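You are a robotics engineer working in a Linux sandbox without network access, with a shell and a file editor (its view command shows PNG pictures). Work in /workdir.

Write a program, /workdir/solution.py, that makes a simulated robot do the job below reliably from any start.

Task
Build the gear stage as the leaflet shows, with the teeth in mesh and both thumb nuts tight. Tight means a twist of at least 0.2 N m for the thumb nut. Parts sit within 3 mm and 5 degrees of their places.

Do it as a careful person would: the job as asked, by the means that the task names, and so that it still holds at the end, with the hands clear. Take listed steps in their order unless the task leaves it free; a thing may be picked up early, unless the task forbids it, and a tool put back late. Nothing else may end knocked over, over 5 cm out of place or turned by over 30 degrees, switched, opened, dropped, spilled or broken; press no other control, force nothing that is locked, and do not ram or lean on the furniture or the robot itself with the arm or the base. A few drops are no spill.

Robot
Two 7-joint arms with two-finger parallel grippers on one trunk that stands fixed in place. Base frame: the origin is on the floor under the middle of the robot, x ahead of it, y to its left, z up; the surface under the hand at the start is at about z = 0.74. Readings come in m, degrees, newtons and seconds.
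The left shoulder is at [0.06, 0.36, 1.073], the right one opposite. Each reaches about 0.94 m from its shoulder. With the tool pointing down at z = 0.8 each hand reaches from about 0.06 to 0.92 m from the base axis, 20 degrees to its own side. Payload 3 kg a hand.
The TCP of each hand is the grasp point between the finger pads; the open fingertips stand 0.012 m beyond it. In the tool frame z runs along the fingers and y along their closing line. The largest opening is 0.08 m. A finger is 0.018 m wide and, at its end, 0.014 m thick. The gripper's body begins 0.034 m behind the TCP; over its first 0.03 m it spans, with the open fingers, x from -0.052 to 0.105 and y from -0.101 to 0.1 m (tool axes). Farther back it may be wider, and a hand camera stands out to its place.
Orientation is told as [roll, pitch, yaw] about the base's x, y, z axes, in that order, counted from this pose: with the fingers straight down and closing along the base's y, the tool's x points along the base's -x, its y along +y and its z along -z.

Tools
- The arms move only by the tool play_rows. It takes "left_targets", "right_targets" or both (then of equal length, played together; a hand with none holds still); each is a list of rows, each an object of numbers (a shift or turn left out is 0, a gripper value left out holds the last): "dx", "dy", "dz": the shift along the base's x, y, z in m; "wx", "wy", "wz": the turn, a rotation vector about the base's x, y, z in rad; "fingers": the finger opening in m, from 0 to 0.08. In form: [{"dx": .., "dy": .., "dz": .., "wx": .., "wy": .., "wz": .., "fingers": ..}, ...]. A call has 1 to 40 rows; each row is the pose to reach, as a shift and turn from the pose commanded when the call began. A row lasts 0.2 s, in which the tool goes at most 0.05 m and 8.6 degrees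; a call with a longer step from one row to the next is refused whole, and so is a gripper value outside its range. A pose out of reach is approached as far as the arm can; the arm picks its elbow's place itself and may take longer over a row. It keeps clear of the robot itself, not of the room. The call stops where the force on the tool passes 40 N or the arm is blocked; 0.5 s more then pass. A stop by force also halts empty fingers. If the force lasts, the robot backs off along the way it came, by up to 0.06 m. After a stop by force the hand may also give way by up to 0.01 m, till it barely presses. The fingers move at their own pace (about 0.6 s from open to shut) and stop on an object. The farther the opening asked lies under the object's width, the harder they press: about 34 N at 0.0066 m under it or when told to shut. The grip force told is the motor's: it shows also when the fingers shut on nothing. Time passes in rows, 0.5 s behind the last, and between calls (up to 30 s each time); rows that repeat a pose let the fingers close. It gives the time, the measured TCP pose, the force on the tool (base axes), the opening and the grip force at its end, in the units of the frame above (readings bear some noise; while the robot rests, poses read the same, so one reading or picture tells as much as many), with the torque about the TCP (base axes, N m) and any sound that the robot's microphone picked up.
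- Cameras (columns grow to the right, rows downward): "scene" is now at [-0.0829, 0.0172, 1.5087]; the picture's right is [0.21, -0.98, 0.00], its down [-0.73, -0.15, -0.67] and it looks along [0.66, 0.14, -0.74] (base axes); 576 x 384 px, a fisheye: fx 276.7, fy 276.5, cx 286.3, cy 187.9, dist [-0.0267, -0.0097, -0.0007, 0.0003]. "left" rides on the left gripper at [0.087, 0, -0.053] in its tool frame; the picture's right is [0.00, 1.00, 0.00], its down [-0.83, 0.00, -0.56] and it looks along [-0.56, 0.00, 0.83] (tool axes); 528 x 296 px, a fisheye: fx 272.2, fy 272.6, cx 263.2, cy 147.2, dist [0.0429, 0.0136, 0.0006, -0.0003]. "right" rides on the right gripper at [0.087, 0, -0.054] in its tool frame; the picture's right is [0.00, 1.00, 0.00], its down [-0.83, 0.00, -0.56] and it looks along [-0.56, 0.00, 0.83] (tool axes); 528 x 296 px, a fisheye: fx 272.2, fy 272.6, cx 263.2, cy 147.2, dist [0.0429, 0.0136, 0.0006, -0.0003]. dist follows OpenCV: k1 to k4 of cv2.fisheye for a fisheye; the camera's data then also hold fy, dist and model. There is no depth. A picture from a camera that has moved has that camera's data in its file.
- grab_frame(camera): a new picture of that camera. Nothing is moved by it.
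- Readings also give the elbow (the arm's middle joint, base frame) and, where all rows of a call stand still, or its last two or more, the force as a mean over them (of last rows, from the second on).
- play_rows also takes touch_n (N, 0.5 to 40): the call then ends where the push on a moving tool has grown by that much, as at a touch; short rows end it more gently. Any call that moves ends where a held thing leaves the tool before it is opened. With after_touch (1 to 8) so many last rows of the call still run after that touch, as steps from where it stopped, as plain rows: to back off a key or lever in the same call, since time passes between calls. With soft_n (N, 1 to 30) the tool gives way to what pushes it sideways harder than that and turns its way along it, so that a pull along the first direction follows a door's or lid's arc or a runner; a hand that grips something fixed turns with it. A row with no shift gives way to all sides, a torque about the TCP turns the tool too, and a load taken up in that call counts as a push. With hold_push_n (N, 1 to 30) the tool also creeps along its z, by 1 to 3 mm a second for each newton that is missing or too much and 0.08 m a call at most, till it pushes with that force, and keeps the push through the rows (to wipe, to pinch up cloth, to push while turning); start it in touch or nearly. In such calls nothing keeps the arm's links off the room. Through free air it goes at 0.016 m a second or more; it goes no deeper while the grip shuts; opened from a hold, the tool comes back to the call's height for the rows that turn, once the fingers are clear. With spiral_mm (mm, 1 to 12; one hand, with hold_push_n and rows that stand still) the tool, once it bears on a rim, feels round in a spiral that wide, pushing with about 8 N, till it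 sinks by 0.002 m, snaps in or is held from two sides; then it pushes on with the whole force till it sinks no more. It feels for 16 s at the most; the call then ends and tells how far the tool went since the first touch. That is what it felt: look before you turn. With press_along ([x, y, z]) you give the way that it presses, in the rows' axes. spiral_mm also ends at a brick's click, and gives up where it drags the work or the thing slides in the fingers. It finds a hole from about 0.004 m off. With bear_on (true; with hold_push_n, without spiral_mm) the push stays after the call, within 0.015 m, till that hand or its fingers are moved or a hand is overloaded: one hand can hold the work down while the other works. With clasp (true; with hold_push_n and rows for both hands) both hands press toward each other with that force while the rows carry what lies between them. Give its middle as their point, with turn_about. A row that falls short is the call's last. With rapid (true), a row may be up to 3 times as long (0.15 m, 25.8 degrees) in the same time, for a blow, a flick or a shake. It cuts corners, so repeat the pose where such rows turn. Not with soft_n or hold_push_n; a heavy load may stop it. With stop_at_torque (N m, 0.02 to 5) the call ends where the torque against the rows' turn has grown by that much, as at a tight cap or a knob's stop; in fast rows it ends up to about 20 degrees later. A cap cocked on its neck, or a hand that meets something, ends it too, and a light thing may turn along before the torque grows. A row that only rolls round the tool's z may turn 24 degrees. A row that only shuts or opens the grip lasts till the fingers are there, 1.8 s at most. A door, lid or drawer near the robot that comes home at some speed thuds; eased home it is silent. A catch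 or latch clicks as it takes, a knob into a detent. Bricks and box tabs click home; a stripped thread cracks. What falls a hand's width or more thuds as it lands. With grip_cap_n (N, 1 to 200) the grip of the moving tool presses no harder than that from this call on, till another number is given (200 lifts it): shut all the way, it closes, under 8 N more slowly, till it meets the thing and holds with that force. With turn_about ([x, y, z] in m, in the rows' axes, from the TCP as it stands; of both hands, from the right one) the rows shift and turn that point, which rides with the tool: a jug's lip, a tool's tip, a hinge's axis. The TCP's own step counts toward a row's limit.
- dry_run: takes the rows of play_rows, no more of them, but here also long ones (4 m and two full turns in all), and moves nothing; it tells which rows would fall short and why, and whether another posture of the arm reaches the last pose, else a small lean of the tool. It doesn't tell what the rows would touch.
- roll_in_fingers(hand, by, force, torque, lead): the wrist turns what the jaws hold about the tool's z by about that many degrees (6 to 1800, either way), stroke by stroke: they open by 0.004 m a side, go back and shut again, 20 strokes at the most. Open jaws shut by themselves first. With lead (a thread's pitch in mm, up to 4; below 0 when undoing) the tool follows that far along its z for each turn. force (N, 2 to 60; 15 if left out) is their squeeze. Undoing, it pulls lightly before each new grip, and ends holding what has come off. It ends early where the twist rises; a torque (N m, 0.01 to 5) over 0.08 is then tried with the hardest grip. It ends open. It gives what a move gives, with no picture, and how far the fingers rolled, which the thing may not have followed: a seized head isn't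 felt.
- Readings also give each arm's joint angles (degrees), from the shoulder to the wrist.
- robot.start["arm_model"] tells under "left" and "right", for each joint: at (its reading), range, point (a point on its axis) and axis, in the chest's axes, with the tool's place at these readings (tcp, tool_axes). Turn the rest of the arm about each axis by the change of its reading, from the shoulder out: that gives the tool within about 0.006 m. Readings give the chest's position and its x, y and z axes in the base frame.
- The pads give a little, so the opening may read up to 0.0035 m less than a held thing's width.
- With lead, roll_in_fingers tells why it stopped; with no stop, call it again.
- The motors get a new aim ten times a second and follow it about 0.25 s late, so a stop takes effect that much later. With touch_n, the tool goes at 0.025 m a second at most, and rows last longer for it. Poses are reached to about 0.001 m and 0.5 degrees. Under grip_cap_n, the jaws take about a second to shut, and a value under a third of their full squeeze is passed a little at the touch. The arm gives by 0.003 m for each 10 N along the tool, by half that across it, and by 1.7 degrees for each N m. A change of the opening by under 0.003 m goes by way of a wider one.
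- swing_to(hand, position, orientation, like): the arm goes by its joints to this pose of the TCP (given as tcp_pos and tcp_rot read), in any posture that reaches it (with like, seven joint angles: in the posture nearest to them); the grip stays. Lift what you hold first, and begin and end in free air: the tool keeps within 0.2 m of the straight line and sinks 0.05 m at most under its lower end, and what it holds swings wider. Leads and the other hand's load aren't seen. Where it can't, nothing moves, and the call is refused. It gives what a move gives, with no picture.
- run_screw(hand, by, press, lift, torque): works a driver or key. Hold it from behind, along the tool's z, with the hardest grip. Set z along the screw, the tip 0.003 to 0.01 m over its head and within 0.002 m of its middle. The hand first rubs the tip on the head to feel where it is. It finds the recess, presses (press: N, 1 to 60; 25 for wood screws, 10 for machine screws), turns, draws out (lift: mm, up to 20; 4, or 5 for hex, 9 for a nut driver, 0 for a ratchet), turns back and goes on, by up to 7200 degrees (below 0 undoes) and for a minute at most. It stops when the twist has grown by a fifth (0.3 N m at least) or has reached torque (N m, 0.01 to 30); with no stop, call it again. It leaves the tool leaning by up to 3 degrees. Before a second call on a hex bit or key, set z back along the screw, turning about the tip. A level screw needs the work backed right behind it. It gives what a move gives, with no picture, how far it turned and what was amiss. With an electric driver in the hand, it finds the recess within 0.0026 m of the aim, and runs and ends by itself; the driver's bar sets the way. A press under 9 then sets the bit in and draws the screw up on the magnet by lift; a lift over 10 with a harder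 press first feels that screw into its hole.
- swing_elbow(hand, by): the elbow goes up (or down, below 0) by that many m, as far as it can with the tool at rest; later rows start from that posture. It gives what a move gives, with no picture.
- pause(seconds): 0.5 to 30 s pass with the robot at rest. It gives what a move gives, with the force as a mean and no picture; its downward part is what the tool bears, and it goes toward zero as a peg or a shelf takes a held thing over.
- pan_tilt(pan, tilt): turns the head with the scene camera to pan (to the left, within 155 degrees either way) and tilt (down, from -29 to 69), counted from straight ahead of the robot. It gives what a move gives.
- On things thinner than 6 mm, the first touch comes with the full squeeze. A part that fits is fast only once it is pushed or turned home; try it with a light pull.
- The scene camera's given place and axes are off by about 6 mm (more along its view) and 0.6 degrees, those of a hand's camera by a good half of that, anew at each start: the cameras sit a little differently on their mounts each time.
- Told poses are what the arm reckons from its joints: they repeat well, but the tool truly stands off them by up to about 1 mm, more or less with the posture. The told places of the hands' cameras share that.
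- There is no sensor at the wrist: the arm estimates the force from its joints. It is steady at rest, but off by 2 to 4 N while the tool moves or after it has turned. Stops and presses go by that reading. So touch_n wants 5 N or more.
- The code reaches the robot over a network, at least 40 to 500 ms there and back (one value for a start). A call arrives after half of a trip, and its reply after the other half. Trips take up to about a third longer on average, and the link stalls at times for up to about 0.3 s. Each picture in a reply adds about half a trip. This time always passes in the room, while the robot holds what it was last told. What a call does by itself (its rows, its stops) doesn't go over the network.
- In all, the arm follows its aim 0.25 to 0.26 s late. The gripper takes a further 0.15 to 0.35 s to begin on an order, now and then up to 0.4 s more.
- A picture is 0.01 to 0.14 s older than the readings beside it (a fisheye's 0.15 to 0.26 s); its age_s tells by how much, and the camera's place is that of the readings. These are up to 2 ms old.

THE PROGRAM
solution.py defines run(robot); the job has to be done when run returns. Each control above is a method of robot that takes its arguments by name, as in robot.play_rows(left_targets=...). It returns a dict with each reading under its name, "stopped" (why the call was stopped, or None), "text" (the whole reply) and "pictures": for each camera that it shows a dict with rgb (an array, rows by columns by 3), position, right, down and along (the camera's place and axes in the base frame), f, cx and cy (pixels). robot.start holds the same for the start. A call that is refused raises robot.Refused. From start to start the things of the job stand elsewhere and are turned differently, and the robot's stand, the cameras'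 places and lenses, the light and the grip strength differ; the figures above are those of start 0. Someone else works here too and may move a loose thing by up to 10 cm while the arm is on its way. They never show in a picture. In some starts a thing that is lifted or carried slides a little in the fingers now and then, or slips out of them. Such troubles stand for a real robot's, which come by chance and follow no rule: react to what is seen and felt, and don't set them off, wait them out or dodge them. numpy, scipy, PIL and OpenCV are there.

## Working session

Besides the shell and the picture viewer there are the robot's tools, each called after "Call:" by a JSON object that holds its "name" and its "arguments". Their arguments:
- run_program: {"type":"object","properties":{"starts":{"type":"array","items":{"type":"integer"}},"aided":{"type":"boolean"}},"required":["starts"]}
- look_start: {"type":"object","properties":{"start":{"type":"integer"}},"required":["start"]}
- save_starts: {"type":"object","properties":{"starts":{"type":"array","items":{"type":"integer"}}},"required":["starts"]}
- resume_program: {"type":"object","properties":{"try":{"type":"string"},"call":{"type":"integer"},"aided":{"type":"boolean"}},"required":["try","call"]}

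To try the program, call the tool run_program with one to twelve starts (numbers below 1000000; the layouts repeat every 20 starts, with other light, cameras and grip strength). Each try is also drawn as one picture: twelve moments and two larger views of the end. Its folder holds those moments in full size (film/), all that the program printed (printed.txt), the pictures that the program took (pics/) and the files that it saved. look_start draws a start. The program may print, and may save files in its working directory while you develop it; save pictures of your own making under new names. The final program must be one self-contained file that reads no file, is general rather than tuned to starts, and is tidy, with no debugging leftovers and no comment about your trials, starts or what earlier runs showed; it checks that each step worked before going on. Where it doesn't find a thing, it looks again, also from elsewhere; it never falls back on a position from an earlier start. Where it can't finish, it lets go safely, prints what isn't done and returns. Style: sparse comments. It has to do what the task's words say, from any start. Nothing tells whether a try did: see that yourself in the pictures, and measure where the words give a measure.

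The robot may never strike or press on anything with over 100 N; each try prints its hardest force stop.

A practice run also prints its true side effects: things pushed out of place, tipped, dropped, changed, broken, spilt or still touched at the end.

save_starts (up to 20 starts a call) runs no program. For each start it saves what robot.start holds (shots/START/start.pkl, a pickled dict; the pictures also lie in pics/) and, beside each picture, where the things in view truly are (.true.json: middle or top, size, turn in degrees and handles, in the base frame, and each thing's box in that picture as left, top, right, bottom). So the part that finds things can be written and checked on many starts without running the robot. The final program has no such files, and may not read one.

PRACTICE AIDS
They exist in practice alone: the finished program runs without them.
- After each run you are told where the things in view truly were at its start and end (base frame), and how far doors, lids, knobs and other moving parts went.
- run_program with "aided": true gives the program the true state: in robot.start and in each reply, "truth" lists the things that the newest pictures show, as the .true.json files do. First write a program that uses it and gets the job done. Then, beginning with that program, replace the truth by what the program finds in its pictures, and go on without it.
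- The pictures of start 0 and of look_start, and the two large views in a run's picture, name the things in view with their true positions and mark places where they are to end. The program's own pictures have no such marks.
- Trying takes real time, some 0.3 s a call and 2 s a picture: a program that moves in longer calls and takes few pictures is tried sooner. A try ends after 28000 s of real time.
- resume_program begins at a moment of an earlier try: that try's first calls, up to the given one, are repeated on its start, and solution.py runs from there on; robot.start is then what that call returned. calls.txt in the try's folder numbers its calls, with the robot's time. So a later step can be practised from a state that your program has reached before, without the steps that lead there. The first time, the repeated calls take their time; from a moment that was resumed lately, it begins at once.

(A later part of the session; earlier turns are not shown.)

```bash
cd /workdir && cat src/c_view.py src/d_kit.py
```

```text
class View:
    """A hand camera's picture, straightened, with the direction of its edges as doubled angles."""

    FOCAL, SIZE = 300.0, (840, 480)
    CENTRE = np.array(SIZE) / 2

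    def __init__(self, picture, eye, tcp, opening):
        axes = np.column_stack([picture[k] for k in ("right", "down", "along")])
        self.eye, self.tool = eye, Frame(tcp, Rotation.from_matrix(axes @ eye.told.axes.T).as_matrix())
        self.image = cv2.remap(picture["rgb"], *eye.maps, cv2.INTER_CUBIC, borderMode=cv2.BORDER_REPLICATE)
        self.seen = eye.inside & ~self.cover(eye.mount.inverse(), finger_hulls(opening), 4)
        self.open, self.fields = self.seen, {}

    def without(self, solids):
        """This view with the known things blanked out."""
        rest = copy.copy(self)
        rest.seen = self.seen & ~self.cover(self.camera.inverse(), [s.corners() for s in solids], 1)
        rest.fields = {0: self.field(0) * rest.seen[..., None]}
        return rest

    @property
    def camera(self):
        return self.tool.times(self.eye.mount)

    def pixels(self, local):
        return local[..., :2] / np.maximum(local[..., 2:], 0.01) * self.FOCAL + self.CENTRE

    def cover(self, frame, hulls, grow=0):
        """The pixels that convex sets of points hide; the frame leads from their axes to the camera's."""
        mask = np.zeros(self.SIZE[::-1], np.uint8)
        for points in hulls:
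            local = frame.out(points)
            if (local[:, 2] > 0.01).sum() > 2:
                outline = cv2.convexHull(np.round(self.pixels(local[local[:, 2] > 0.01])).astype(np.int32))
                cv2.fillConvexPoly(mask, outline, 1)
        return cv2.dilate(mask, np.ones((2 * grow + 1,) * 2, np.uint8)) > 0

    def field(self, blur):
        if blur not in self.fields:
            self.fields[blur] = cv2.GaussianBlur(self.field(0), (0, 0), blur) if blur else self.edges()
        return self.fields[blur]

    def colour(self, name):
        """Three layers: where the picture has that colour, where it counts, and where it shows the room."""
        if name not in self.fields:
            smooth = cv2.GaussianBlur(np.float32(self.image) + 8, (0, 0), 1.0) * self.eye.gain
            tint = np.log(smooth / smooth[..., 1:2])
            tests = zip((tint[..., 0], tint[..., 2], smooth[..., 1] - 8), COLOURS[name])
            match = np.all([(low <= value) & (value <= high) for value, (low, high) in tests], 0)
            self.fields[name] = cv2.GaussianBlur(np.float32(np.dstack([match & self.seen, self.seen, self.open])), (0, 0), 1.0)
        return self.fields[name]

    def clutter(self, straight):
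        """Where strong edges lie close together: of many directions as on a round part, or straight ones too."""
        strong = cv2.GaussianBlur(self.field(0) * np.clip(self.field(0)[..., 2:3] / 0.2 - 1.3, 0, 1), (0, 0), 6)
        return strong[..., 2] - (0 if straight else 0.9 * np.hypot(strong[..., 0], strong[..., 1]))

    def at(self, image, points):
        return lookup(image, self.pixels(self.camera.into(points)))

    def edges(self):
        def slopes(blur):
            smooth = cv2.GaussianBlur(np.float32(self.image), (0, 0), blur)
            return cv2.Scharr(smooth, -1, 1, 0) / 32, cv2.Scharr(smooth, -1, 0, 1) / 32

        gx, gy = slopes(0.8)
        xx, yy, xy = (gx * gx).sum(2), (gy * gy).sum(2), (gx * gy).sum(2)
        peak = cv2.GaussianBlur(cv2.dilate(xx + yy, np.ones((3, 3))), (0, 0), 1.0)
        shading = sum((g * g).sum(2) for g in slopes(3.0))
        grain = 6 * np.median((xx + yy)[self.eye.inside]) + 3
        scale = self.seen * np.clip(1 - shading / (peak + 1e-6), 0, 1) / (peak + grain)
        return np.float32(np.dstack([(yy - xx) * scale, -2 * xy * scale, (xx + yy) * scale, self.seen]))


class Eye:
    """A hand camera's lens, its white balance by a picture of the table, and its mount as told and as found."""

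    def __init__(self, picture):
        pixels = picture["rgb"].reshape(-1, 3) + 8.0
        light = pixels[np.argsort(pixels[:, 1])[len(pixels) // 2:-len(pixels) // 10]]
        self.gain = np.float32((167, 168, 160) / np.median(light, 0))
        self.told = self.mount = Frame(CAMERA_PLACE, Rotation.from_euler("xz", (-34.2, 90), degrees=True).as_matrix())
        lens = np.array([[picture["f"], 0, picture["cx"]], [0, picture["fy"], picture["cy"]], [0, 0, 1]])
        plain = np.array([[View.FOCAL, 0, View.CENTRE[0]], [0, View.FOCAL, View.CENTRE[1]], [0, 0, 1]])
        self.maps = cv2.fisheye.initUndistortRectifyMap(lens, np.array(picture["dist"], float), np.eye(3), plain,
                                                        View.SIZE, cv2.CV_32FC1)
        height, width = picture["rgb"].shape[:2]
        self.inside = (np.abs(self.maps[0] - width / 2) < width / 2 - 3) & (np.abs(self.maps[1] - height / 2) < height / 2 - 3)


def finger_hulls(opening):
    a = opening / 2
    tip = corners((-0.009, a, -0.01), (0.009, a + 0.0145, 0.012))
    root = np.vstack([corners((-0.0105, a + 0.002, -0.012), (0.0105, a + 0.017, 0.0)),
                      corners((-0.0105, a + 0.006, -0.037), (0.0105, a + 0.03, -0.03))])
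    return [points * (1, side, 1) for points in (tip, root) for side in (1, -1)]


def corners(low, high):
    return np.array(list(itertools.product(*zip(low, high))), float)


def lookup(image, pixels):
    """The image's values at a table of pixel positions; OpenCV takes only so many columns at once."""
    blocks = np.array_split(np.float32(pixels), pixels.shape[1] // 32000 + 1, axis=1)
    return np.concatenate([cv2.remap(image, block, None, cv2.INTER_LINEAR) for block in blocks], axis=1)


PLAIN, ROUND, TOOTHED = range(3)


class Outline:
    """Short pieces of a thing's edges, each between two faces; a fold in a round wall shows only as its contour."""

    def __init__(self, *pieces, disc=None, balance=0.0):
        self.disc, self.balance = disc, balance
        self.middle, self.along, self.first, self.second, self.sort = (np.float32(np.concatenate(c)) for c in zip(*pieces))
        self.length = 0.5 * np.linalg.norm(self.along[self.sort != ROUND], axis=1).sum()

    def shown(self, eye):
        """Which pieces each eye sees; the disc (radius, height) hides what lies behind it."""
        first, second = (eye @ n.T > (n * self.middle).sum(1) for n in (self.first, self.second))
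        shown = np.where(self.sort == ROUND, first ^ second, first | second)
        if self.disc:
            x, y, z = self.middle.T
            share = (self.disc[1] - z) / (eye[:, 2:] - z + 1e-9)
            shown &= (share < 0) | (np.hypot(x + share * (eye[:, :1] - x), y + share * (eye[:, 1:2] - y)) > self.disc[0])
        return shown

    def thinned(self, stride):
        return Outline([c[::stride] for c in (self.middle, self.along * stride, self.first, self.second, self.sort)], disc=self.disc, balance=self.balance)

    def agreement(self, view, frames, blur, camera=None):
        """For each frame, the length in pixels of the edges that the view bears out, and of all it should show."""
        local = (camera or view.camera).inverse().times(frames)
        axes, eye = np.float32(local.axes.swapaxes(1, 2)), np.float32(local.inverse().pos)
        middle, along = self.middle @ axes + np.float32(local.pos[:, None]), self.along @ axes
        depth = np.maximum(middle[..., 2], 0.01)
        x, y = middle[..., 0] / depth, middle[..., 1] / depth
        dx, dy = along[..., 0] - x * along[..., 2], along[..., 1] - y * along[..., 2]
        found = lookup(view.field(blur), np.dstack([x, y]) * np.float32(view.FOCAL) + np.float32(view.CENTRE))
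        square = dx * dx + dy * dy + 1e-12
        length = self.shown(eye) * np.sqrt(square) * (view.FOCAL / depth)
        cos, sin = (dx * dx - dy * dy) / square, 2 * dx * dy / square
        match = found[..., 0] * cos + found[..., 1] * sin
        if blur > 1 and TOOTHED in self.sort:
            mixed = found[..., 2] - np.hypot(found[..., 0], found[..., 1])
            match = np.where(self.sort == TOOTHED, 0.5 * match + mixed, match)
        return [part.sum(1) - self.balance * np.hypot((part * cos).sum(1), (part * sin).sum(1))
                for part in (length * match, length * found[..., 3])]


def loop(polygon, z, face, outward=1, piece=0.004, sort=PLAIN):
    """The edge where a level face (facing up for 1, down for -1) meets the wall round an anticlockwise polygon."""
    a = np.column_stack([polygon, np.full(len(polygon), z)])
    side = np.roll(a, -1, 0) - a
    count = np.ceil(np.linalg.norm(side, axis=1) / piece).astype(int)
    index = np.repeat(np.arange(len(a)), count)
    share = np.concatenate([(np.arange(n) + 0.5) / n for n in count])[:, None]
    middle, along = a[index] + side[index] * share, side[index] / count[index, None]
    wall = unit(middle * (1, 1, 0)) if sort == TOOTHED else unit(np.cross(along, UP))
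    flat = np.tile(UP * face, (len(index), 1))
    return middle, along, flat, wall if outward > 0 else flat, np.full(len(index), sort)


def contour(radius, bottom, top, xy=(0, 0), sides=20, piece=0.005):
    count = int(np.ceil((top - bottom) / piece))
    angle, z = (g.ravel() for g in np.meshgrid(np.arange(sides) * 2 * np.pi / sides, (np.arange(count) + 0.5) / count))
    spoke = [np.column_stack([np.cos(angle + d), np.sin(angle + d), 0 * angle]) for d in (0, np.pi / sides, -np.pi / sides)]
    middle = spoke[0] * radius + np.column_stack([0 * z + xy[0], 0 * z + xy[1], bottom + z * (top - bottom)])
    return middle, np.tile(UP * (top - bottom) / count, (len(z), 1)), spoke[1], spoke[2], np.full(len(z), ROUND)


def circle(radius, xy=(0, 0), sides=20):
    angle = np.arange(sides) * 2 * np.pi / sides
    return np.column_stack([np.cos(angle), np.sin(angle)]) * radius / np.cos(np.pi / sides) + xy


def rectangle(half, xy=(0, 0)):
    return np.array([(1, 1), (-1, 1), (-1, -1), (1, -1)]) * half[:2] + xy


def climb(score, spread, rounds=25, crowd=48, start=None):
    """The parameters with the best score, found by an evolution strategy that adapts its covariance."""
    spread = np.asarray(spread, float)
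    random = np.random.default_rng(1)
    mean, shape = np.zeros(len(spread)) if start is None else np.array(start, float), np.eye(len(spread))
    weights = np.log(crowd // 4 + 0.5) - np.log(np.arange(1, crowd // 4 + 1))
    weights /= weights.sum()
    for _ in range(rounds):
        steps = random.standard_normal((crowd // 2, len(spread))) @ np.linalg.cholesky(shape).T
        steps = np.vstack([steps, -steps])
        best = steps[np.argsort(-score(mean + steps * spread))[:len(weights)]]
        mean = mean + weights @ best * spread
        shape = 0.6 * shape + 0.4 * (best.T * weights) @ best + 1e-12 * np.eye(len(spread))
    return mean, float(score(mean[None])[0])


LEVEL = np.array([1, 1, 0, 0, 0, 4.0])
SHEET = Frame((0, 0, 0), turn((0, LEAFLET_LEAN - np.pi / 2, 0)))


def kit_outline():
    edges = [loop(rectangle((0.042, 0.1084)), PLATE_TOP, 1, piece=0.008),
             loop(rectangle((0.0076, 0.0192), (-0.0318, 0.0435)), PLATE_TOP, 1),
             loop(rectangle((0.1345, 0.3145), (BOARD_X, 0)), BOARD_TOP, 1, piece=0.03)]
    for y in AXLES.values():
        edges += [loop(circle(0.0111, (0, y)), BUSH_TOP - 0.0003, 1), contour(0.0111, PLATE_TOP + 0.003, BUSH_TOP, (0, y))]
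    return Outline(*edges)


def leaflet_outline():
    """The sheet's border, and the panel and the bar of its picture from above."""
    boxes = ((0.149, 0.211), (0.153, 0)), ((0.0345, 0.088), (0.0495, -0.1015)), ((0.012, 0.087), (0.05, -0.102))
    loops = [loop(rectangle(*box), 0, 1, outward=-1, piece=0.012) for box in boxes]
    return Outline(*[(*map(SHEET.out, vectors), sort) for *vectors, sort in loops])


def kit_probes():
    """Points on and round the board as (colour, points, weights); the weight is negative where it must not show."""
    rings = [loop(rectangle(np.add(BOARD_HALF, d), (BOARD_X, 0)), BOARD_TOP, 1, piece=0.06)[0] for d in (-0.03, -0.012, 0.002, 0.02)]
    inner, outer = np.vstack(rings[:2]), np.vstack([*rings[2:], raised(grid((0, 0), (0.03, 0.09), 0.03), PLATE_TOP)])
    return [("board", np.vstack([inner, outer]), np.repeat([1.0, -1.0], [len(inner), len(outer)]))]


def leaflet_probes():
    """The same for the red bars and the blue gears in the leaflet's pictures."""
    red = np.vstack([np.linspace((0.05, -0.045), (0.05, -0.16), 12), np.linspace((0.076, 0.14), (0.067, 0.065), 8),
                     np.linspace((0.157, -0.02), (0.148, -0.085), 4)])
    blue = np.array([(0.141, 0.16), (0.141, 0.142), (0.053, 0.083), (0.053, 0.069), (0.033, -0.135), (0.067, -0.135), (0.116, 0.012)])
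    return [(colour, SHEET.out(raised(np.vstack([xy, xy + (d, 0), xy - (d, 0)]), 0)), np.repeat([1.0, -0.5, -0.5], len(xy)))
            for colour, xy, d in (("bar", red, 0.02), ("output gear", blue, 0.022))]


KIT_OUTLINE, LEAFLET_OUTLINE = kit_outline(), leaflet_outline()


def sharpen(score, spread, blurs=(4, 1.5, 0), rounds=14, crowd=48):
    """Climbs on ever sharper edges; score takes the parameters and the blur."""
    best, value, spread = None, 0.0, np.array(spread, float)
    for blur in blurs:
        best, value = climb(lambda p: score(p, blur), spread, rounds * (1 if blur else 2), crowd, best)
        spread *= 0.35
    return best, value


def borne_out(outline, views, frames, blur, mounts=None):
    found, due = np.sum([outline.agreement(v, frames, blur, mounts and v.tool.times(mounts)) for v in views], 0)
    return found / (due + 200)


def fit_level(outline, views, frame, spread):
    """Shifts and turns a frame on the table till the edges fit; returns the score and the frame."""
    best, value = sharpen(lambda p, blur: borne_out(outline, views, frame.nudged(p), blur), spread * LEVEL)
    return value, frame.nudged(best)


def locate(outline, probes, views, middle, half):
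    """Finds a large thing on the table by its colours and then by its edges; returns a score and its frame."""
    def tinted(frames):
        total = 0.0
        for colour, points, weights in probes:
            tint, seen, _ = sum(v.at(v.colour(colour), frames.out(points)) for v in views).T
            total += weights @ (tint / (seen + 0.1)) / weights[weights > 0].sum() / len(probes)
        return total

    xy = raised(grid(middle, half, 0.012), TABLE_Z)
    batches = [Frame(xy, np.tile(yawed(yaw), (len(xy), 1, 1))) for yaw in range(-44, 45, 4)]
    starts = sorted((frames[tinted(frames).argmax()] for frames in batches), key=lambda f: -tinted(f[None])[0])
    fits = [fit_level(outline, views, start.nudged(climb(lambda p: tinted(start.nudged(p)), 0.006 * LEVEL, 10)[0]), 0.004)
            for start in starts[:4]]
    return max(((value + tinted(frame[None])[0], frame) for value, frame in fits), key=lambda fit: fit[0])


def calibrate(views, kit):
    """Sets the mount of the camera that took the views; returns the score and the kit as its arm sees it."""
    eye, spread = views[0].eye, np.array([0.004] * 3 + [0.007] * 3 + [0.003, 0.003, 0, 0, 0, 0.01])

    def score(p, blur):
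        doubt = 1e-4 * ((p[:, :6] / spread[:6]) ** 2).sum(1)
        return borne_out(KIT_OUTLINE, views, kit.nudged(p[:, 6:]), blur, eye.told.nudged(p[:, :6])) - doubt

    best, value = sharpen(score, spread, rounds=20, crowd=64)
    eye.mount = eye.told.nudged(best[:6])
    return value, kit.nudged(best[6:])
```

```bash
cd /workdir && cat src/e_parts.py
```

```text
def teeth(radius, count):
    spoke = (np.arange(count) + 0.5 * (count > 14)) * 2 * np.pi / count
    tooth = np.array([(radius - 0.0044, -0.0016), (radius - 0.0004, -0.0008), (radius - 0.0004, 0.0008), (radius - 0.0044, 0.0016)])
    return np.vstack([tooth @ turn(UP * a)[:2, :2].T for a in spoke])


def outline_of(kind):
    if kind == "bar":
        holes = [circle(0.0044 if y in STUDS else 0.0053, (0, y), 12) for y in (*STUDS, *AXLES.values())]
        return Outline(*[loop(rectangle(BAR_HALF), face * BAR_HALF[2], face, piece=0.007) for face in (1, -1)],
                       *[loop(hole, face * BAR_HALF[2], face, outward=-1) for hole in holes for face in (1, -1)])
    if kind == "pin":
        return Outline(contour(0.005, -0.0266, 0.0266), *[loop(circle(0.005), face * 0.0266, face) for face in (1, -1)],
                       *[loop(circle(0.0033, sides=12), face * 0.029, face, outward=-1) for face in (1, -1)])
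    tiers, bore = SHAPES[kind]
    pieces = []
    for radius, bottom, top, count in tiers:
        rim = teeth(radius, count) if count else circle(radius)
        pieces += [loop(rim, top, 1, piece=0.006, sort=TOOTHED if count else PLAIN), loop(rim, bottom, -1, piece=0.006, sort=TOOTHED if count else PLAIN)]
        pieces += [] if count else [contour(radius, bottom, top)]
    for z, face in (tiers[0][1], -1), (tiers[-1][2], 1):
        middle, along, *faces = loop(circle(bore, sides=14), z, face, outward=-1)
        pieces.append((middle, along * (3 if kind == "nut" else 1.5), *faces))
    if kind == "nut":
        middle, along, first, second, _ = contour(*tiers[-1][:3], sides=16, piece=0.006)
        pieces.append((middle, along / 2, first, first, np.zeros(len(middle))))
    radius, bottom, top, count = max(tiers)
    return Outline(*pieces, disc=(radius - (0.0045 if count else 0.0005), (bottom + top) / 2) if len(tiers) > 1 else None, balance=0.8)


def core_of(kind):
    """Points within a part, whose pixels have its colour from whatever side it is seen."""
    if kind == "bar":
        return np.array([(x, y, 0) for x in (-0.009, 0.009) for y in np.linspace(-0.1, 0.1, 8)])
    if kind == "pin":
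        return np.outer(np.linspace(-0.025, 0.025, 8), UP)
    radius, bottom, top, _ = max(SHAPES[kind][0])
    return np.column_stack([circle(0.68 * radius, sides=10), (bottom + top) / 2 + (top - bottom) * np.tile([0.2, -0.2], 5)])


def rim_of(kind):
    """Points on which a part may rest."""
    if kind == "bar":
        return box_skin(-np.array(BAR_HALF), BAR_HALF, 0.008)
    rings = [(r * 0.97, z) for r, bottom, top, _ in SHAPES[kind][0] for z in np.linspace(bottom, top, 2 + int((top - bottom) / 0.015))]
    rings += [(r * share, z) for r, z in (rings[0], rings[-1]) for share in ((0.6, 0.2) if r > 0.02 else (0.45,) if r > 0.01 else ())]
    return np.array([(*xy, z) for r, z in rings for xy in circle(r, sides=int(6 + 450 * r))])


KINDS = (*SHAPES, "bar")
OUTLINES, CORES, RIMS = ({kind: make(kind) for kind in KINDS} for make in (outline_of, core_of, rim_of))
HALVES = {kind: rim[:, 2].max() for kind, rim in RIMS.items()}
SKETCHES = {kind: outline.thinned(3) for kind, outline in OUTLINES.items()}
PAST_PIN = [Outline(contour(0.005, z - 0.009, z + 0.009, sides=10, piece=0.006)) for z in (-0.043, 0.043)]


def likeness(kind, views, frames, blur):
    """How well the views bear out a part at each of the frames, by its edges and its colour."""
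    found, due = np.sum([(SKETCHES if blur > 1.5 else OUTLINES)[kind].agreement(v, frames, blur) for v in views], 0)
    if kind == "pin":
        # Edges that run on past the ends belong to something longer.
        found -= 1.5 * sum(np.maximum(sum(past.agreement(v, frames, blur)[0] for v in views), 0) for past in PAST_PIN)
    tints = [v.at(v.colour(kind), frames.out(CORES[kind])).mean(1) for v in views]
    usual = sum(t[:, 2] * v.FOCAL / np.linalg.norm(frames.pos - v.camera.pos, axis=1) for t, v in zip(tints, views))
    tint, seen, _ = sum(tints).T
    # A standing pin mirrors the ground and has no colour of its own.
    off_colour = np.maximum(0.75 - tint / (seen + 0.1), 0) * (kind != "pin" or np.abs(frames.axis[:, 2]) < 0.8)
    return found / np.sqrt((due + 20) * (usual * OUTLINES[kind].length + 20)) - 0.4 * off_colour


class Relief:
    """The heights of the known things over the table, to tell where a part can rest."""

    CELL, HALF = 0.002, 300

    def __init__(self, kit, solids):
        self.kit, heights = kit, np.zeros((2 * self.HALF + 1,) * 2, np.float32)
        for solid in solids:
            points = kit.into(solid.corners())
            outline = cv2.convexHull(np.round(points[:, :2] / self.CELL + self.HALF).astype(np.int32))
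            heights = np.maximum(heights, cv2.fillConvexPoly(np.zeros_like(heights), outline, float(points[:, 2].max())))
        self.heights = np.dstack([cv2.erode(heights, np.ones((3, 3))), cv2.dilate(heights, np.ones((3, 3)))])

    def under(self, points):
        """The least and the greatest height close to each point."""
        cells = np.clip(np.round(self.kit.into(points)[..., :2] / self.CELL) + self.HALF, 0, 2 * self.HALF).astype(int)
        return self.heights[cells[..., 1], cells[..., 0]] + self.kit.pos[2]

    def settle(self, kind, frames):
        rim = frames.out(RIMS[kind])
        frames.pos[:, 2] += (self.under(rim)[..., 0] - rim[..., 2]).max(1)

    def unrest(self, kind, frames):
        """How far a part at each frame sinks into something, or lacks support on some side of its middle."""
        rim = frames.out(RIMS[kind])
        gaps = rim[..., 2:] - self.under(rim)
        on_side = (rim - frames.pos[:, None])[..., :2] @ circle(1.0, sides=8).T > -0.003
        return np.maximum(-gaps[..., 0].min(1), np.where(on_side, gaps[..., 1:], 1.0).min(1).max(1))


def postures(kind):
    """Axes for the ways in which a part may lie."""
    if kind == "bar":
        return yawed(np.arange(0, 180, 4))
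    tiers = SHAPES[kind][0]
    leans = (52, 70, 80, 90) if kind == "pin" else (0, 14, 32, 52, 70, 90) + (110, 128, 148, 166, 180) * (len(tiers) > 1)
    around = 36 if kind == "pin" else 18
    turns = [(lean, b) for lean in leans for b in np.linspace(0, 360, 1 + int(around * np.sin(np.radians(lean)) ** 0.6), False)]
    return Rotation.from_euler("yz", turns, degrees=True).as_matrix()


def moved(frame, p):
    """Frames shifted by p[:3], tipped by p[3:5] and spun by p[5], the turns about their own axes."""
    return Frame(frame.pos + p[..., :3], frame.axes @ turn(p[..., 3:6] * (1, 1, 0)) @ turn(p[..., 3:6] * UP))


def polish(kind, score, shift, tip):
    """Climbs to the best shift, tip and spin of a part, trying every phase of its teeth on the way."""
    counts = [count for *_, count in SHAPES.get(kind, [[]])[0] if count]
    spread = np.array([*np.broadcast_to(shift, 3), *np.broadcast_to(tip, 2), 0.02 * (kind == "bar")])
    best, _ = climb(lambda p: score(p, 1.5), spread, 8)
    if counts:
        spread[5] = 0.7 / max(counts)
        crowd = best + np.random.default_rng(1).standard_normal((300, 6)) * spread * 0.35
        crowd[:, 5] = np.linspace(0, 2 * np.pi / min(counts), len(crowd))
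        best = crowd[score(crowd, 0).argmax()]
    return climb(lambda p: score(p, 0), spread * 0.4, 16, start=best)


def refine(kind, views, frame, relief):
    def score(p, blur):
        frames = moved(frame, p)
        return likeness(kind, views, frames, blur) - 20 * np.maximum(relief.unrest(kind, frames) - 0.0012, 0)

    best, value = polish(kind, score, 0.002, min(0.15, 0.002 / np.linalg.norm(RIMS[kind], axis=1).max()))
    return value, moved(frame, best)


def showing(views, points):
    return [v for v in views if v.at(np.uint8(v.open), points[None]).any()]


def search(kind, views, relief, spots, most=6):
    """The likeliest places of a part near the spots (x, y), as (score, frame), the best first."""
    points = np.column_stack([spots, np.zeros(len(spots))])
    points[:, 2] = relief.under(points)[:, 0] + 0.007
    ring = np.column_stack([circle(0.7 * np.abs(CORES[kind][:, 0]).max() + 0.003, sides=8), np.zeros(8)])
    tint, seen, _ = sum(v.at(v.colour(kind), points + ring[:, None]).mean(0) for v in views).T
    busy = sum(v.at(v.clutter(kind in ("pin", "bar")), points + ring[:, None]).mean(0) for v in views) / (seen + 0.1)
    busy *= (seen > 0.6) & (tint > 0.4 * seen)
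    likely, axes = points[busy > max(0.02, np.sort(busy)[-900:][0])], postures(kind)
    batches = [(chunk, axes) for chunk in np.array_split(likely, len(likely) * len(axes) // 4000 + 1)]
    if kind == "pin":
        batches += [(chunk, yawed([0])) for chunk in np.array_split(points, len(points) // 4000 + 1)]
    tried, size = [], np.linalg.norm(RIMS[kind], axis=1).max()
    for chunk, axes in (batch for batch in batches if len(batch[0])):
        frames = Frame(np.repeat(chunk, len(axes), 0), np.tile(axes, (len(chunk), 1, 1)))
        relief.settle(kind, frames)
        frames, near = frames[relief.unrest(kind, frames) < 0.003 + 0.1 * size], showing(views, chunk)
        tried += [(likeness(kind, near, frames, 2), frames.pos, frames.axes)] if near and len(frames.pos) else []
    if not tried:
        return []
    scores, pos, axes = (np.concatenate(c) for c in zip(*tried))
    lean = np.digitize(lean_of(axes[..., 2]), (5, 40, 80, 100, 140))
    found, reach = [], max(0.013, 0.8 * size)
    while len(found) < most and scores.max() > 0.03:
        here = np.linalg.norm(pos - pos[scores.argmax()], axis=1) < reach
        firsts = [np.where(here & (lean == c), scores, -1).argmax() for c in np.unique(lean[here])]
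        near = showing(views, pos[None, scores.argmax()])
        fits = [refine(kind, near, Frame(pos[i], axes[i]), relief) for i in firsts if near and scores[i] > 0.3 * scores.max()]
        found.append(max(fits, key=lambda fit: fit[0], default=(0.0, None)))
        scores[here] = -1
    return sorted((fit for fit in found if fit[0] > 0), key=lambda fit: -fit[0])


def fit_standing(kind, views, frame):
    """Fits a part that stands on or in a socket, at the frame or somewhat above; returns the score and the frame."""
    rises = np.outer(np.arange(0, 0.015, 0.001), np.eye(6)[2])
    starts = rises[[0, likeness(kind, views, moved(frame, rises), 1.5).argmax()]]

    def score(p, blur):
        return likeness(kind, views, moved(frame, p), blur) - 0.01 * ((p[:, :3] / (0.001, 0.001, 0.006)) ** 2).sum(1)

    value, best = best_polish(kind, score, starts, (0.0008, 0.0008, 0.0012), 0.0)
    return value, moved(frame, best)


def best_polish(kind, score, starts, shift, tip):
    fits = [polish(kind, lambda p, blur: score(p + start, blur), shift, tip) for start in starts]
    return max(((value, p + start) for (p, value), start in zip(fits, starts)), key=lambda fit: fit[0])


def fit_held(kind, view, held):
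    """Fits a part between the pads, where it may have slid or tipped; returns the score and its frame in the tool's."""
    tip = np.abs(held.axes[1, :2])
    usual = np.array([0.004, 0.001, 0.002, 0.05, 0.05] if kind == "bar" else [0.0005, 0.0005, 0.01, 0.012, 0.012])

    def score(p, blur):
        doubt = np.log1p(((p[:, :5] / usual) ** 2).sum(1))
        return likeness(kind, [view], view.tool.times(moved(held, p)), blur) - 0.03 * doubt

    slides = np.array([(x, 0, z, *(tip * a), 0) for x, z in grid((0, 0.005), (0.012, 0.011), 0.002) for a in np.arange(-5, 6) / 10])
    starts = np.zeros(6), slides[score(slides, 1.5).argmax()]
    value, best = best_polish(kind, score, starts, (0.0006, 0.0003, 0.002), 0.015 * tip)
    return value, moved(held, best * (1, 0, 1, 1, 1, 0))


def rested(kind, frame, relief):
    """The frame set exactly upright, level or upside down, if the part can rest that way where it lies."""
    if kind == "bar" or len(SHAPES[kind][0]) == 1:
        frame = Frame(frame.pos, frame.axes @ TOOL_DOWN) if frame.axis[2] < 0 else frame
    lean = lean_of(frame.axis)
    off = np.radians(90 * round(lean / 90) - lean)
    even = frame.nudged([[0, 0, 0, *(off * unit(np.cross(UP, frame.axis)))]])
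    relief.settle(kind, even)
    fits = abs(off) * np.linalg.norm(RIMS[kind], axis=1).max() < 0.003 and abs(off) < 0.2
    return even[0] if fits and abs(even.pos[0, 2] - frame.pos[2]) < 0.004 and relief.unrest(kind, even)[0] < 0.001 else frame
```

```bash
cd /workdir && cat src/f_hand.py src/g_plan.py
```

```text
class Trouble(Exception):
    """A step did not go as it should."""


class Stuck(Exception):
    """The job cannot go on."""


class Hand:
    """One arm, with the pose last commanded: a position and (roll, pitch, yaw), the yaw not wrapped."""

    def __init__(self, robot, side):
        self.robot, self.side, self.reply, self.eye = robot, side, robot.start, None
        self.sign = 1 if side == "left" else -1
        model = robot.start["arm_model"][side]
        self.shoulder = np.array(model["point"][0]) + robot.start["chest position"]
        self.wrist_range = model["range"][6]
        self.failed = []
        self.resync()

    def read(self, name):
        return self.reply[f"{self.side}_{name}"]

    @property
    def tool(self):
        return Frame(self.read("tcp_pos"), tool_axes(self.read("tcp_rot")))

    def azimuth(self, pos):
        return np.degrees(np.arctan2(pos[..., 1] - self.shoulder[1], pos[..., 0] - self.shoulder[0]))

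    def easy_yaw(self, pos):
        """The yaw at which the wrist is in the middle of its range."""
        return self.azimuth(pos) + self.sign * np.mean(self.wrist_range)

    def resync(self):
        self.pos, self.angles = np.array(self.read("tcp_pos")), np.array(self.read("tcp_rot"))
        by_wrist = self.azimuth(self.pos) + self.sign * self.read("joint angles")[6]
        self.angles[2] += 360 * round((by_wrist - self.angles[2]) / 360)

    def strain(self, tools):
        """A cost that grows as the arm comes near its shortest and its longest reach, and is infinite beyond."""
        wrist = tools.pos - 0.21 * tools.axis - self.shoulder
        stretch = np.hypot(np.hypot(wrist[..., 0], wrist[..., 1]) - 0.088, wrist[..., 2])
        cost = np.interp(stretch, (0.21, 0.27, 0.45, 0.66, 0.71), (1.0, 0.05, 0.0, 0.15, 1.0))
        return np.where((stretch > 0.21) & (stretch < 0.71), cost, np.inf)

    def stances(self, tools):
        """The angles for each tool frame, and what it costs to take it."""
        angles = Rotation.from_matrix(tools.axes @ TOOL_DOWN).as_euler("xyz", degrees=True)
        middle = self.easy_yaw(tools.pos)
        twist = (angles[:, 2] - middle + 180) % 360 - 180
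        angles[:, 2] = middle + twist
        spare = np.ptp(self.wrist_range) / 2 - np.abs(twist) - 0.3 * lean_of(-tools.axis)
        cost = self.strain(tools) + np.abs(angles[:, 2] - self.angles[2]) / 1000 + np.clip(40 - spare, 0, None) / 200
        for pos, bad in self.failed:
            cost += 0.7 * np.exp(-np.linalg.norm(tools.pos - pos, axis=1) / 0.05 - np.linalg.norm(angles - bad, axis=1) / 40)
        return angles, np.where(spare > 15, cost, np.inf)

    def play(self, poses, fingers=None, **options):
        """Plays poses as rows; tells whether they all ran."""
        for first in range(0, len(poses), 22):
            batch, start, rows = poses[first:first + 22], tool_axes(self.angles), []
            for pos, angles in batch:
                spin = Rotation.from_matrix(tool_axes(angles) @ start.T).as_rotvec()
                rows.append(dict(zip(("dx", "dy", "dz", "wx", "wy", "wz"), map(float, (*(pos - self.pos), *spin)))))
                if fingers is not None:
                    rows[-1]["fingers"] = float(np.clip(fingers, 0, 0.08))
            self.reply = self.robot.play_rows(**{f"{self.side}_targets": rows}, **options)
            stopped = self.reply["stopped"] or ("out of reach" in self.reply["text"] and "out of reach")
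            if stopped and "row's line" in stopped and "touch_n" in options:
                way = unit(batch[-1][0] - self.pos)
                self.pos = self.pos + way * ((self.tool.pos - self.pos) @ way)
            elif stopped or "hold_push_n" in options:
                self.resync()
            else:
                self.pos, self.angles = batch[-1]
            if stopped:
                return False
        return True

    def go(self, pos=None, angles=None, fingers=None, step=0.04, degrees=8, via=(), **options):
        poses, here = [], (self.pos, self.angles)
        for there in (*via, (pos, angles)):
            there = [np.array(old if new is None else new, float) for old, new in zip(here, there)]
            poses += between(here, there, step, degrees)
            here = there
        return self.play(poses, fingers, **options)

    def rise(self, height):
        return self.go(self.pos + height * UP, step=0.02)

    def feel(self, z, force=8):
        """Goes slowly down to that height; tells whether it touched something on the way."""
        return not self.go(np.append(self.pos[:2], z), step=0.003, touch_n=force)

    def grip(self, opening, **options):
        self.play([(self.pos, self.angles)], opening, **options)

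    def grips(self, width):
        return -0.0045 < self.read("opening") - width < 0.002

    def raise_elbow(self):
        if abs(self.read("joint angles")[2]) > 60:
            self.reply = self.robot.swing_elbow(hand=self.side, by=0.15)

    def look(self):
        picture = self.robot.grab_frame(camera=self.side)["pictures"][self.side]
        self.eye = self.eye or Eye(picture)
        return View(picture, self.eye, self.read("tcp_pos"), self.read("opening"))


def between(a, b, step, degrees):
    count = int(max(1, np.ceil(np.linalg.norm(b[0] - a[0]) / step), np.ceil(np.abs(b[1] - a[1]).sum() / degrees)))
    return [(a[0] + (b[0] - a[0]) * f, a[1] + (b[1] - a[1]) * f) for f in np.arange(1, count + 1) / count]


Part = collections.namedtuple("Part", "kind frame score")
Hold = collections.namedtuple("Hold", "kind frame width plain")
Grasp = collections.namedtuple("Grasp", "cost hold opening pose")
SPINS = np.arange(0, 360, 15.0)
OPEN_HAND = np.vstack([COARSE_BODY, finger_skin(0.0, 0.08)[::3]])

# Looks as (slant of the line of sight, pitch of the tool, distance), the best first.
NEAR_LOOKS = ((32, 0, 0.17), (24, 0, 0.18), (42, 0, 0.19), (15, 20, 0.19), (48, -15, 0.2), (32, 0, 0.23), (58, -22, 0.25))
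FAR_LOOKS = ((22, 12, 0.27), (32, 0, 0.27), (8, 22, 0.27), (42, -8, 0.3), (52, -18, 0.34))


class Bench:
    """Where the kit, the leaflet and the parts are; each arm sees the kit a little differently."""

    def __init__(self, kit, leaflet):
        self.kit, self.leaflet, self.loose, self.built = kit, leaflet, [], []

    def parts(self, but=None):
        placed = [Part(kind, self.kit.times(seat), 1.0) for kind, seat in self.built]
        return [solid for part in placed + self.loose if part is not but for solid in solids_of(part.kind, part.frame)]

    def solids(self, but=None):
        return fixture_solids(self.kit) + self.parts(but) + leaflet_solids(self.leaflet)

    def relief(self, but=None):
        return Relief(self.kit, ground_solids(self.kit)[1:] + fixture_solids(self.kit) + self.parts(but))


def choose(costs, room, enough, least, patience=400):
    """The index of the best trade between a cost and the room that is left (or None), and what it costs in all."""
    best, best_cost = None, np.inf
    for index in np.argsort(costs)[:patience]:
        if costs[index] >= best_cost:
            break
        have = room(index)
        cost = costs[index] + (1 - min(have / enough, 1)) ** 2
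        if have >= least and cost < best_cost:
            best, best_cost = index, cost
    return best, best_cost


def route(hand, bench, goal, cargo):
    """Corner poses of a free way: straight, or up, across (drawn back from the leaflet if need be) and down."""
    skin, solids, start = np.vstack([OPEN_HAND, *cargo]), bench.solids(), (hand.pos, hand.angles)

    def room(corners):
        poses = corners[:1] + [pose for a, b in zip(corners, corners[1:]) for pose in between(a, b, 0.02, 10)]
        tools = Frame([pos for pos, _ in poses], tool_axes([angles for _, angles in poses]))
        if np.isinf(hand.strain(tools[2:-2])).any():
            return -1.0
        return min(clearance(points, solids, 0.02) for points in tools.out(skin))

    def over(pose, z, back):
        return np.append(pose[0][:2], max(pose[0][2], z)) - back * bench.leaflet.axes[:, 0], pose[1]

    if min(start[0][2], goal[0][2]) > TABLE_Z + 0.08 and room([start, goal]) >= 0.02:
        return [goal]
    clear = TABLE_Z + STUD_TOP + 0.025 - min((skin @ tool_axes(angles)[2]).min() for _, angles in (start, goal))
    best, best_room = None, -np.inf
    for z, (first, last) in itertools.product((clear, 1.06), sorted(itertools.product((0, 0.07, 0.15, 0.25), repeat=2), key=sum)):
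        corners = [over(start, z, 0), over(start, z, first), over(goal, z, last), over(goal, z, 0)]
        have = room(corners)
        if have > best_room:
            best, best_room = corners, have
        if have >= min(0.015, room(corners[:1]), room(corners[-1:])) - 0.001 and have > 0:
            break
    return [b for a, b in zip([start] + best, best + [goal]) if not np.allclose(np.hstack(a), np.hstack(b))] or [goal]


def viewpoint(hand, bench, point, looks, taken=(), but=None, heading=None):
    """A pose with a free look at the point, from another side than the views taken."""
    slant, pitch, distance = np.repeat(looks, len(SPINS), 0).T
    yaw, solids = np.tile(SPINS, len(looks)), bench.solids(but)
    rays = Rotation.from_euler("yz", np.column_stack([-slant, yaw]), degrees=True).apply(-UP)
    cameras, axes = point - rays * distance[:, None], tool_axes(np.column_stack([0 * yaw, pitch, yaw]))
    tools = Frame(cameras - axes @ CAMERA_PLACE, axes)
    angles, costs = hand.stances(tools)
    costs += 0.04 * (np.arange(len(yaw)) // len(SPINS))
    if heading is not None:
        costs += np.abs(angles[:, 2] - heading) / 200
    for view in taken:
        costs += np.clip(40 - np.degrees(np.arccos(np.clip(rays @ unit(point - view.camera.pos), -1, 1))), 0, None) / 20
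    sights = point + raised(circle(0.009, sides=5), 0.004) - rays[:, None, None] * np.arange(0.012, 0.13, 0.006)[:, None, None]
    costs += 0.8 * np.any([solid.distance(sights) < 0 for solid in solids], (0, 2)).mean(1)
    solids = bench.solids() + [Box(bench.kit, (0, 0, 0), (2, 2, 0.04))]
    best, _ = choose(costs, lambda i: clearance(tools[i].out(OPEN_HAND), solids), 0.025, 0.008)
    if best is None:
        raise Trouble(f"the {hand.side} hand has no free look at {np.round(point, 2)}")
    return tools.pos[best], angles[best]


def plain_holds(kind):
    """Holds from above, with the fingers along the part's axis."""
    height, width = GRIPS[kind]
    if kind == "bar":
        return [Hold(kind, Frame((x, 0, height + dz), TOOL_DOWN @ yawed(90)), width, True)
                for x in (0, 0.021, -0.021) for dz in (0, 0.0035)]
    return [Hold(kind, Frame((0, 0, height + dz), TOOL_DOWN), width, True) for dz in (0, 0.002)]


@functools.lru_cache(None)
def leaning_holds(kind, flipped):
    """Holds at an angle from which the part can be set on its foot, or on its side if it is flipped; with costs."""
    radius, bottom, top, _ = max(SHAPES[kind][0])
    line = np.outer(np.linspace(0.012 if kind == "pin" else bottom, top, 11), UP)
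    holds, costs = [], []
    for lean, (x, z) in itertools.product(np.arange(-180, 180, 7.5), grid((0, 0.005), (0.006, 0.005), 0.002)):
        frame = Frame((x, 0, z), turn((0, np.radians(lean), 0)) @ TOOL_DOWN).times(Frame(-line[5]))
        x, _, z = frame.out(line).T
        cover = np.clip(np.min([0.009 - np.abs(x), 0.011 - z, z + 0.008], 0) / 0.003, 0, 1).mean()
        hold = Hold(kind, frame, 2 * radius, False)
        pitch, left, drop = laying(hold, flipped)
        if cover > 0.25 and (left < 20 and drop < 0.0015 if kind != "pin" else abs(lean) < 70):
            holds.append(hold)
            costs.append(1.5 - cover + (abs(lean) / 100 if kind == "pin" else left / 40 + max(drop, -0.002) * 100))
    return holds, costs


def laying(hold, flipped):
    """The tool's pitch to set a held part down, the degrees it then still leans, and how far it would drop."""
    left = np.abs(lean_of(LAYING_AXES @ hold.frame.axis) - 90 * flipped)
    best = (left + 0.01 * np.abs(LAYING_PITCHES)).argmin()
    up = LAYING_AXES[best, 2]
    drop = (hold.frame.out(RIMS[hold.kind]) @ up).min() - (corners((-0.009, 0, 0), (0.009, 0, 0.012)) @ up).min()
    return LAYING_PITCHES[best], left[best], drop


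LAYING_PITCHES = np.arange(-26, 46, 2.0)
LAYING_AXES = tool_axes(np.outer(LAYING_PITCHES, (0, 1, 0)))


def spun(kind, frame):
    """The frames that a part's symmetry makes of one."""
    return frame.times(Frame((0, 0, 0), yawed(SPINS[::12] if kind == "bar" else SPINS))).axes


def hand_room(tool, width, gap, solids, ground):
    """The room round a hand that comes straight down to a pose, with the fingers a gap wider than the part."""
    points = tool.out(hand_skin(round(width, 4), gap))
    if clearance(points, ground, 0.002) < 0.0006:
        return -1.0
    room = clearance(points, solids, 0.01)
    for rise in (0.012, 0.03, 0.06, 0.11) if room > 0 else ():
        room = min(room, clearance(points[::3] + rise * UP, solids, 0.01))
    return room


@functools.lru_cache(None)
def hand_skin(width, gap):
    return np.vstack([BODY, finger_skin(width, min(width + gap, 0.08))])


def plan_grasp(hand, bench, part, holds, costs):
    """The best grasp of a loose part with one of the holds, or None."""
    kind, frame = part.kind, part.frame
    ends = [frame] if kind == "bar" else [Frame(frame.pos, axes_along(sign * frame.axis)) for sign in (1, -1)[:3 - len(SHAPES[kind][0])]]
    axes = np.concatenate([spun(kind, end) for end in ends])
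    index = np.repeat(np.arange(len(holds)), len(axes))
    held = Frame([hold.frame.pos for hold in holds], [hold.frame.axes for hold in holds])
    tools = Frame(frame.pos, np.tile(axes, (len(holds), 1, 1))).times(held.inverse()[index])
    tips = tools.out(corners((-0.009, -holds[0].width / 2, 0), (0.009, holds[0].width / 2, 0.012)))
    sound = (lean_of(-tools.axis) < 56) & (tips[..., 2] > bench.relief(part).under(tips)[..., 0].clip(None, TABLE_Z + BOARD_TOP)).all(1)
    if not sound.any():
        return None
    tools, index = tools[sound], index[sound]
    angles, strains = hand.stances(tools)
    totals = np.concatenate([strains + np.array(costs)[index] + np.abs(angles[:, 0]) / 100 + extra for extra in GAPS.values()])
    solids, ground, count = bench.solids(part), ground_solids(bench.kit), len(index)
    gaps = list(GAPS)
    best, cost = choose(totals, lambda i: hand_room(tools[i % count], holds[0].width, gaps[i // count], solids, ground),
                        0.007, 0.0005, 2500)
    if best is None:
        return None
    hold = holds[index[best % count]]
    return Grasp(cost, hold, hold.width + gaps[best // count], (tools.pos[best % count], angles[best % count]))


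# How much wider than a part the fingers open, and what each gap costs.
GAPS = {0.014: 0.0, 0.007: 0.25}


def plan_seating(hand, bench, hold, seat):
    """The best pose that puts a held part at a frame, as (position, angles), or None."""
    tools = Frame(seat.pos, spun(hold.kind, seat)).times(hold.frame.inverse())
    angles, costs = hand.stances(tools)
    solids, ground = bench.solids(), ground_solids(bench.kit)
    best, _ = choose(costs, lambda i: hand_room(tools[i], hold.width, 0.01, solids, ground), 0.01, -0.0005)
    return None if best is None else (tools.pos[best], angles[best])


def plan_laying(hand, bench, hold, flipped, hands):
    """A pose that sets a held part on a free spot of the board that the hands reach, as (position, angles), or None."""
    pitch = laying(hold, flipped)[0]
    spots = bench.kit.out(raised(grid((BOARD_X, 0), np.subtract(BOARD_HALF, 0.04), 0.02), BOARD_TOP))
    solids = bench.solids()
    free = np.min([solid.distance(spots + 0.01 * UP) for solid in solids], 0) - np.abs(RIMS[hold.kind]).max()
    spots, free = spots[free > 0.01], free[free > 0.01]
    axes = tool_axes([(0, pitch, yaw) for yaw in SPINS])
    skin = np.vstack([hold.frame.out(RIMS[hold.kind]), hand_skin(round(hold.width, 4), 0.014)])
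    lift = -(skin @ axes[0, 2]).min() * UP - axes @ hold.frame.pos * (1, 1, 0)
    tools = Frame((spots[:, None] + lift).reshape(-1, 3), np.tile(axes, (len(spots), 1, 1)))
    angles, costs = hand.stances(tools)
    remote = sum(other.strain(Frame(spots, TOOL_DOWN)).clip(0, 1) for other in hands)
    costs += np.repeat(20 * np.clip(0.04 - free, 0, None) + remote, len(SPINS)) + np.linalg.norm(tools.pos - hand.pos, axis=1)
    best, _ = choose(costs, lambda i: hand_room(tools[i], hold.width, 0.014, solids, []), 0.01, 0.003)
    return None if best is None else (tools.pos[best], angles[best])


def choose_grasp(hand, bench, part):
    lean = lean_of(part.frame.axis)
    holds = plain_holds(part.kind)
    grasp = plan_grasp(hand, bench, part, holds, 0.3 * np.arange(len(holds))) if lean < 45 else None
    if grasp is None and part.kind != "bar":
        grasp = plan_grasp(hand, bench, part, *leaning_holds(part.kind, lean > 115))
    return grasp


def way_out(bench, hold, tool):
    """A small step aside that lets a part just gripped rise clear of what stands next to it."""
    points = tool.out(np.vstack([hold.frame.out(RIMS[hold.kind]), finger_skin(hold.width, hold.width)]))
    solids = [solid for solid in bench.solids() if solid.distance(points).min() > -0.003]
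    steps = np.vstack([np.zeros(3), raised(circle(0.004, sides=8), 0.001)])
    room = [min(clearance(points + step + rise * UP, solids, 0.003) for rise in (0.003, 0.009, 0.015, 0.025)) for step in steps]
    return steps[np.argmax(room)] if max(room) > room[0] + 0.001 else steps[0]
```

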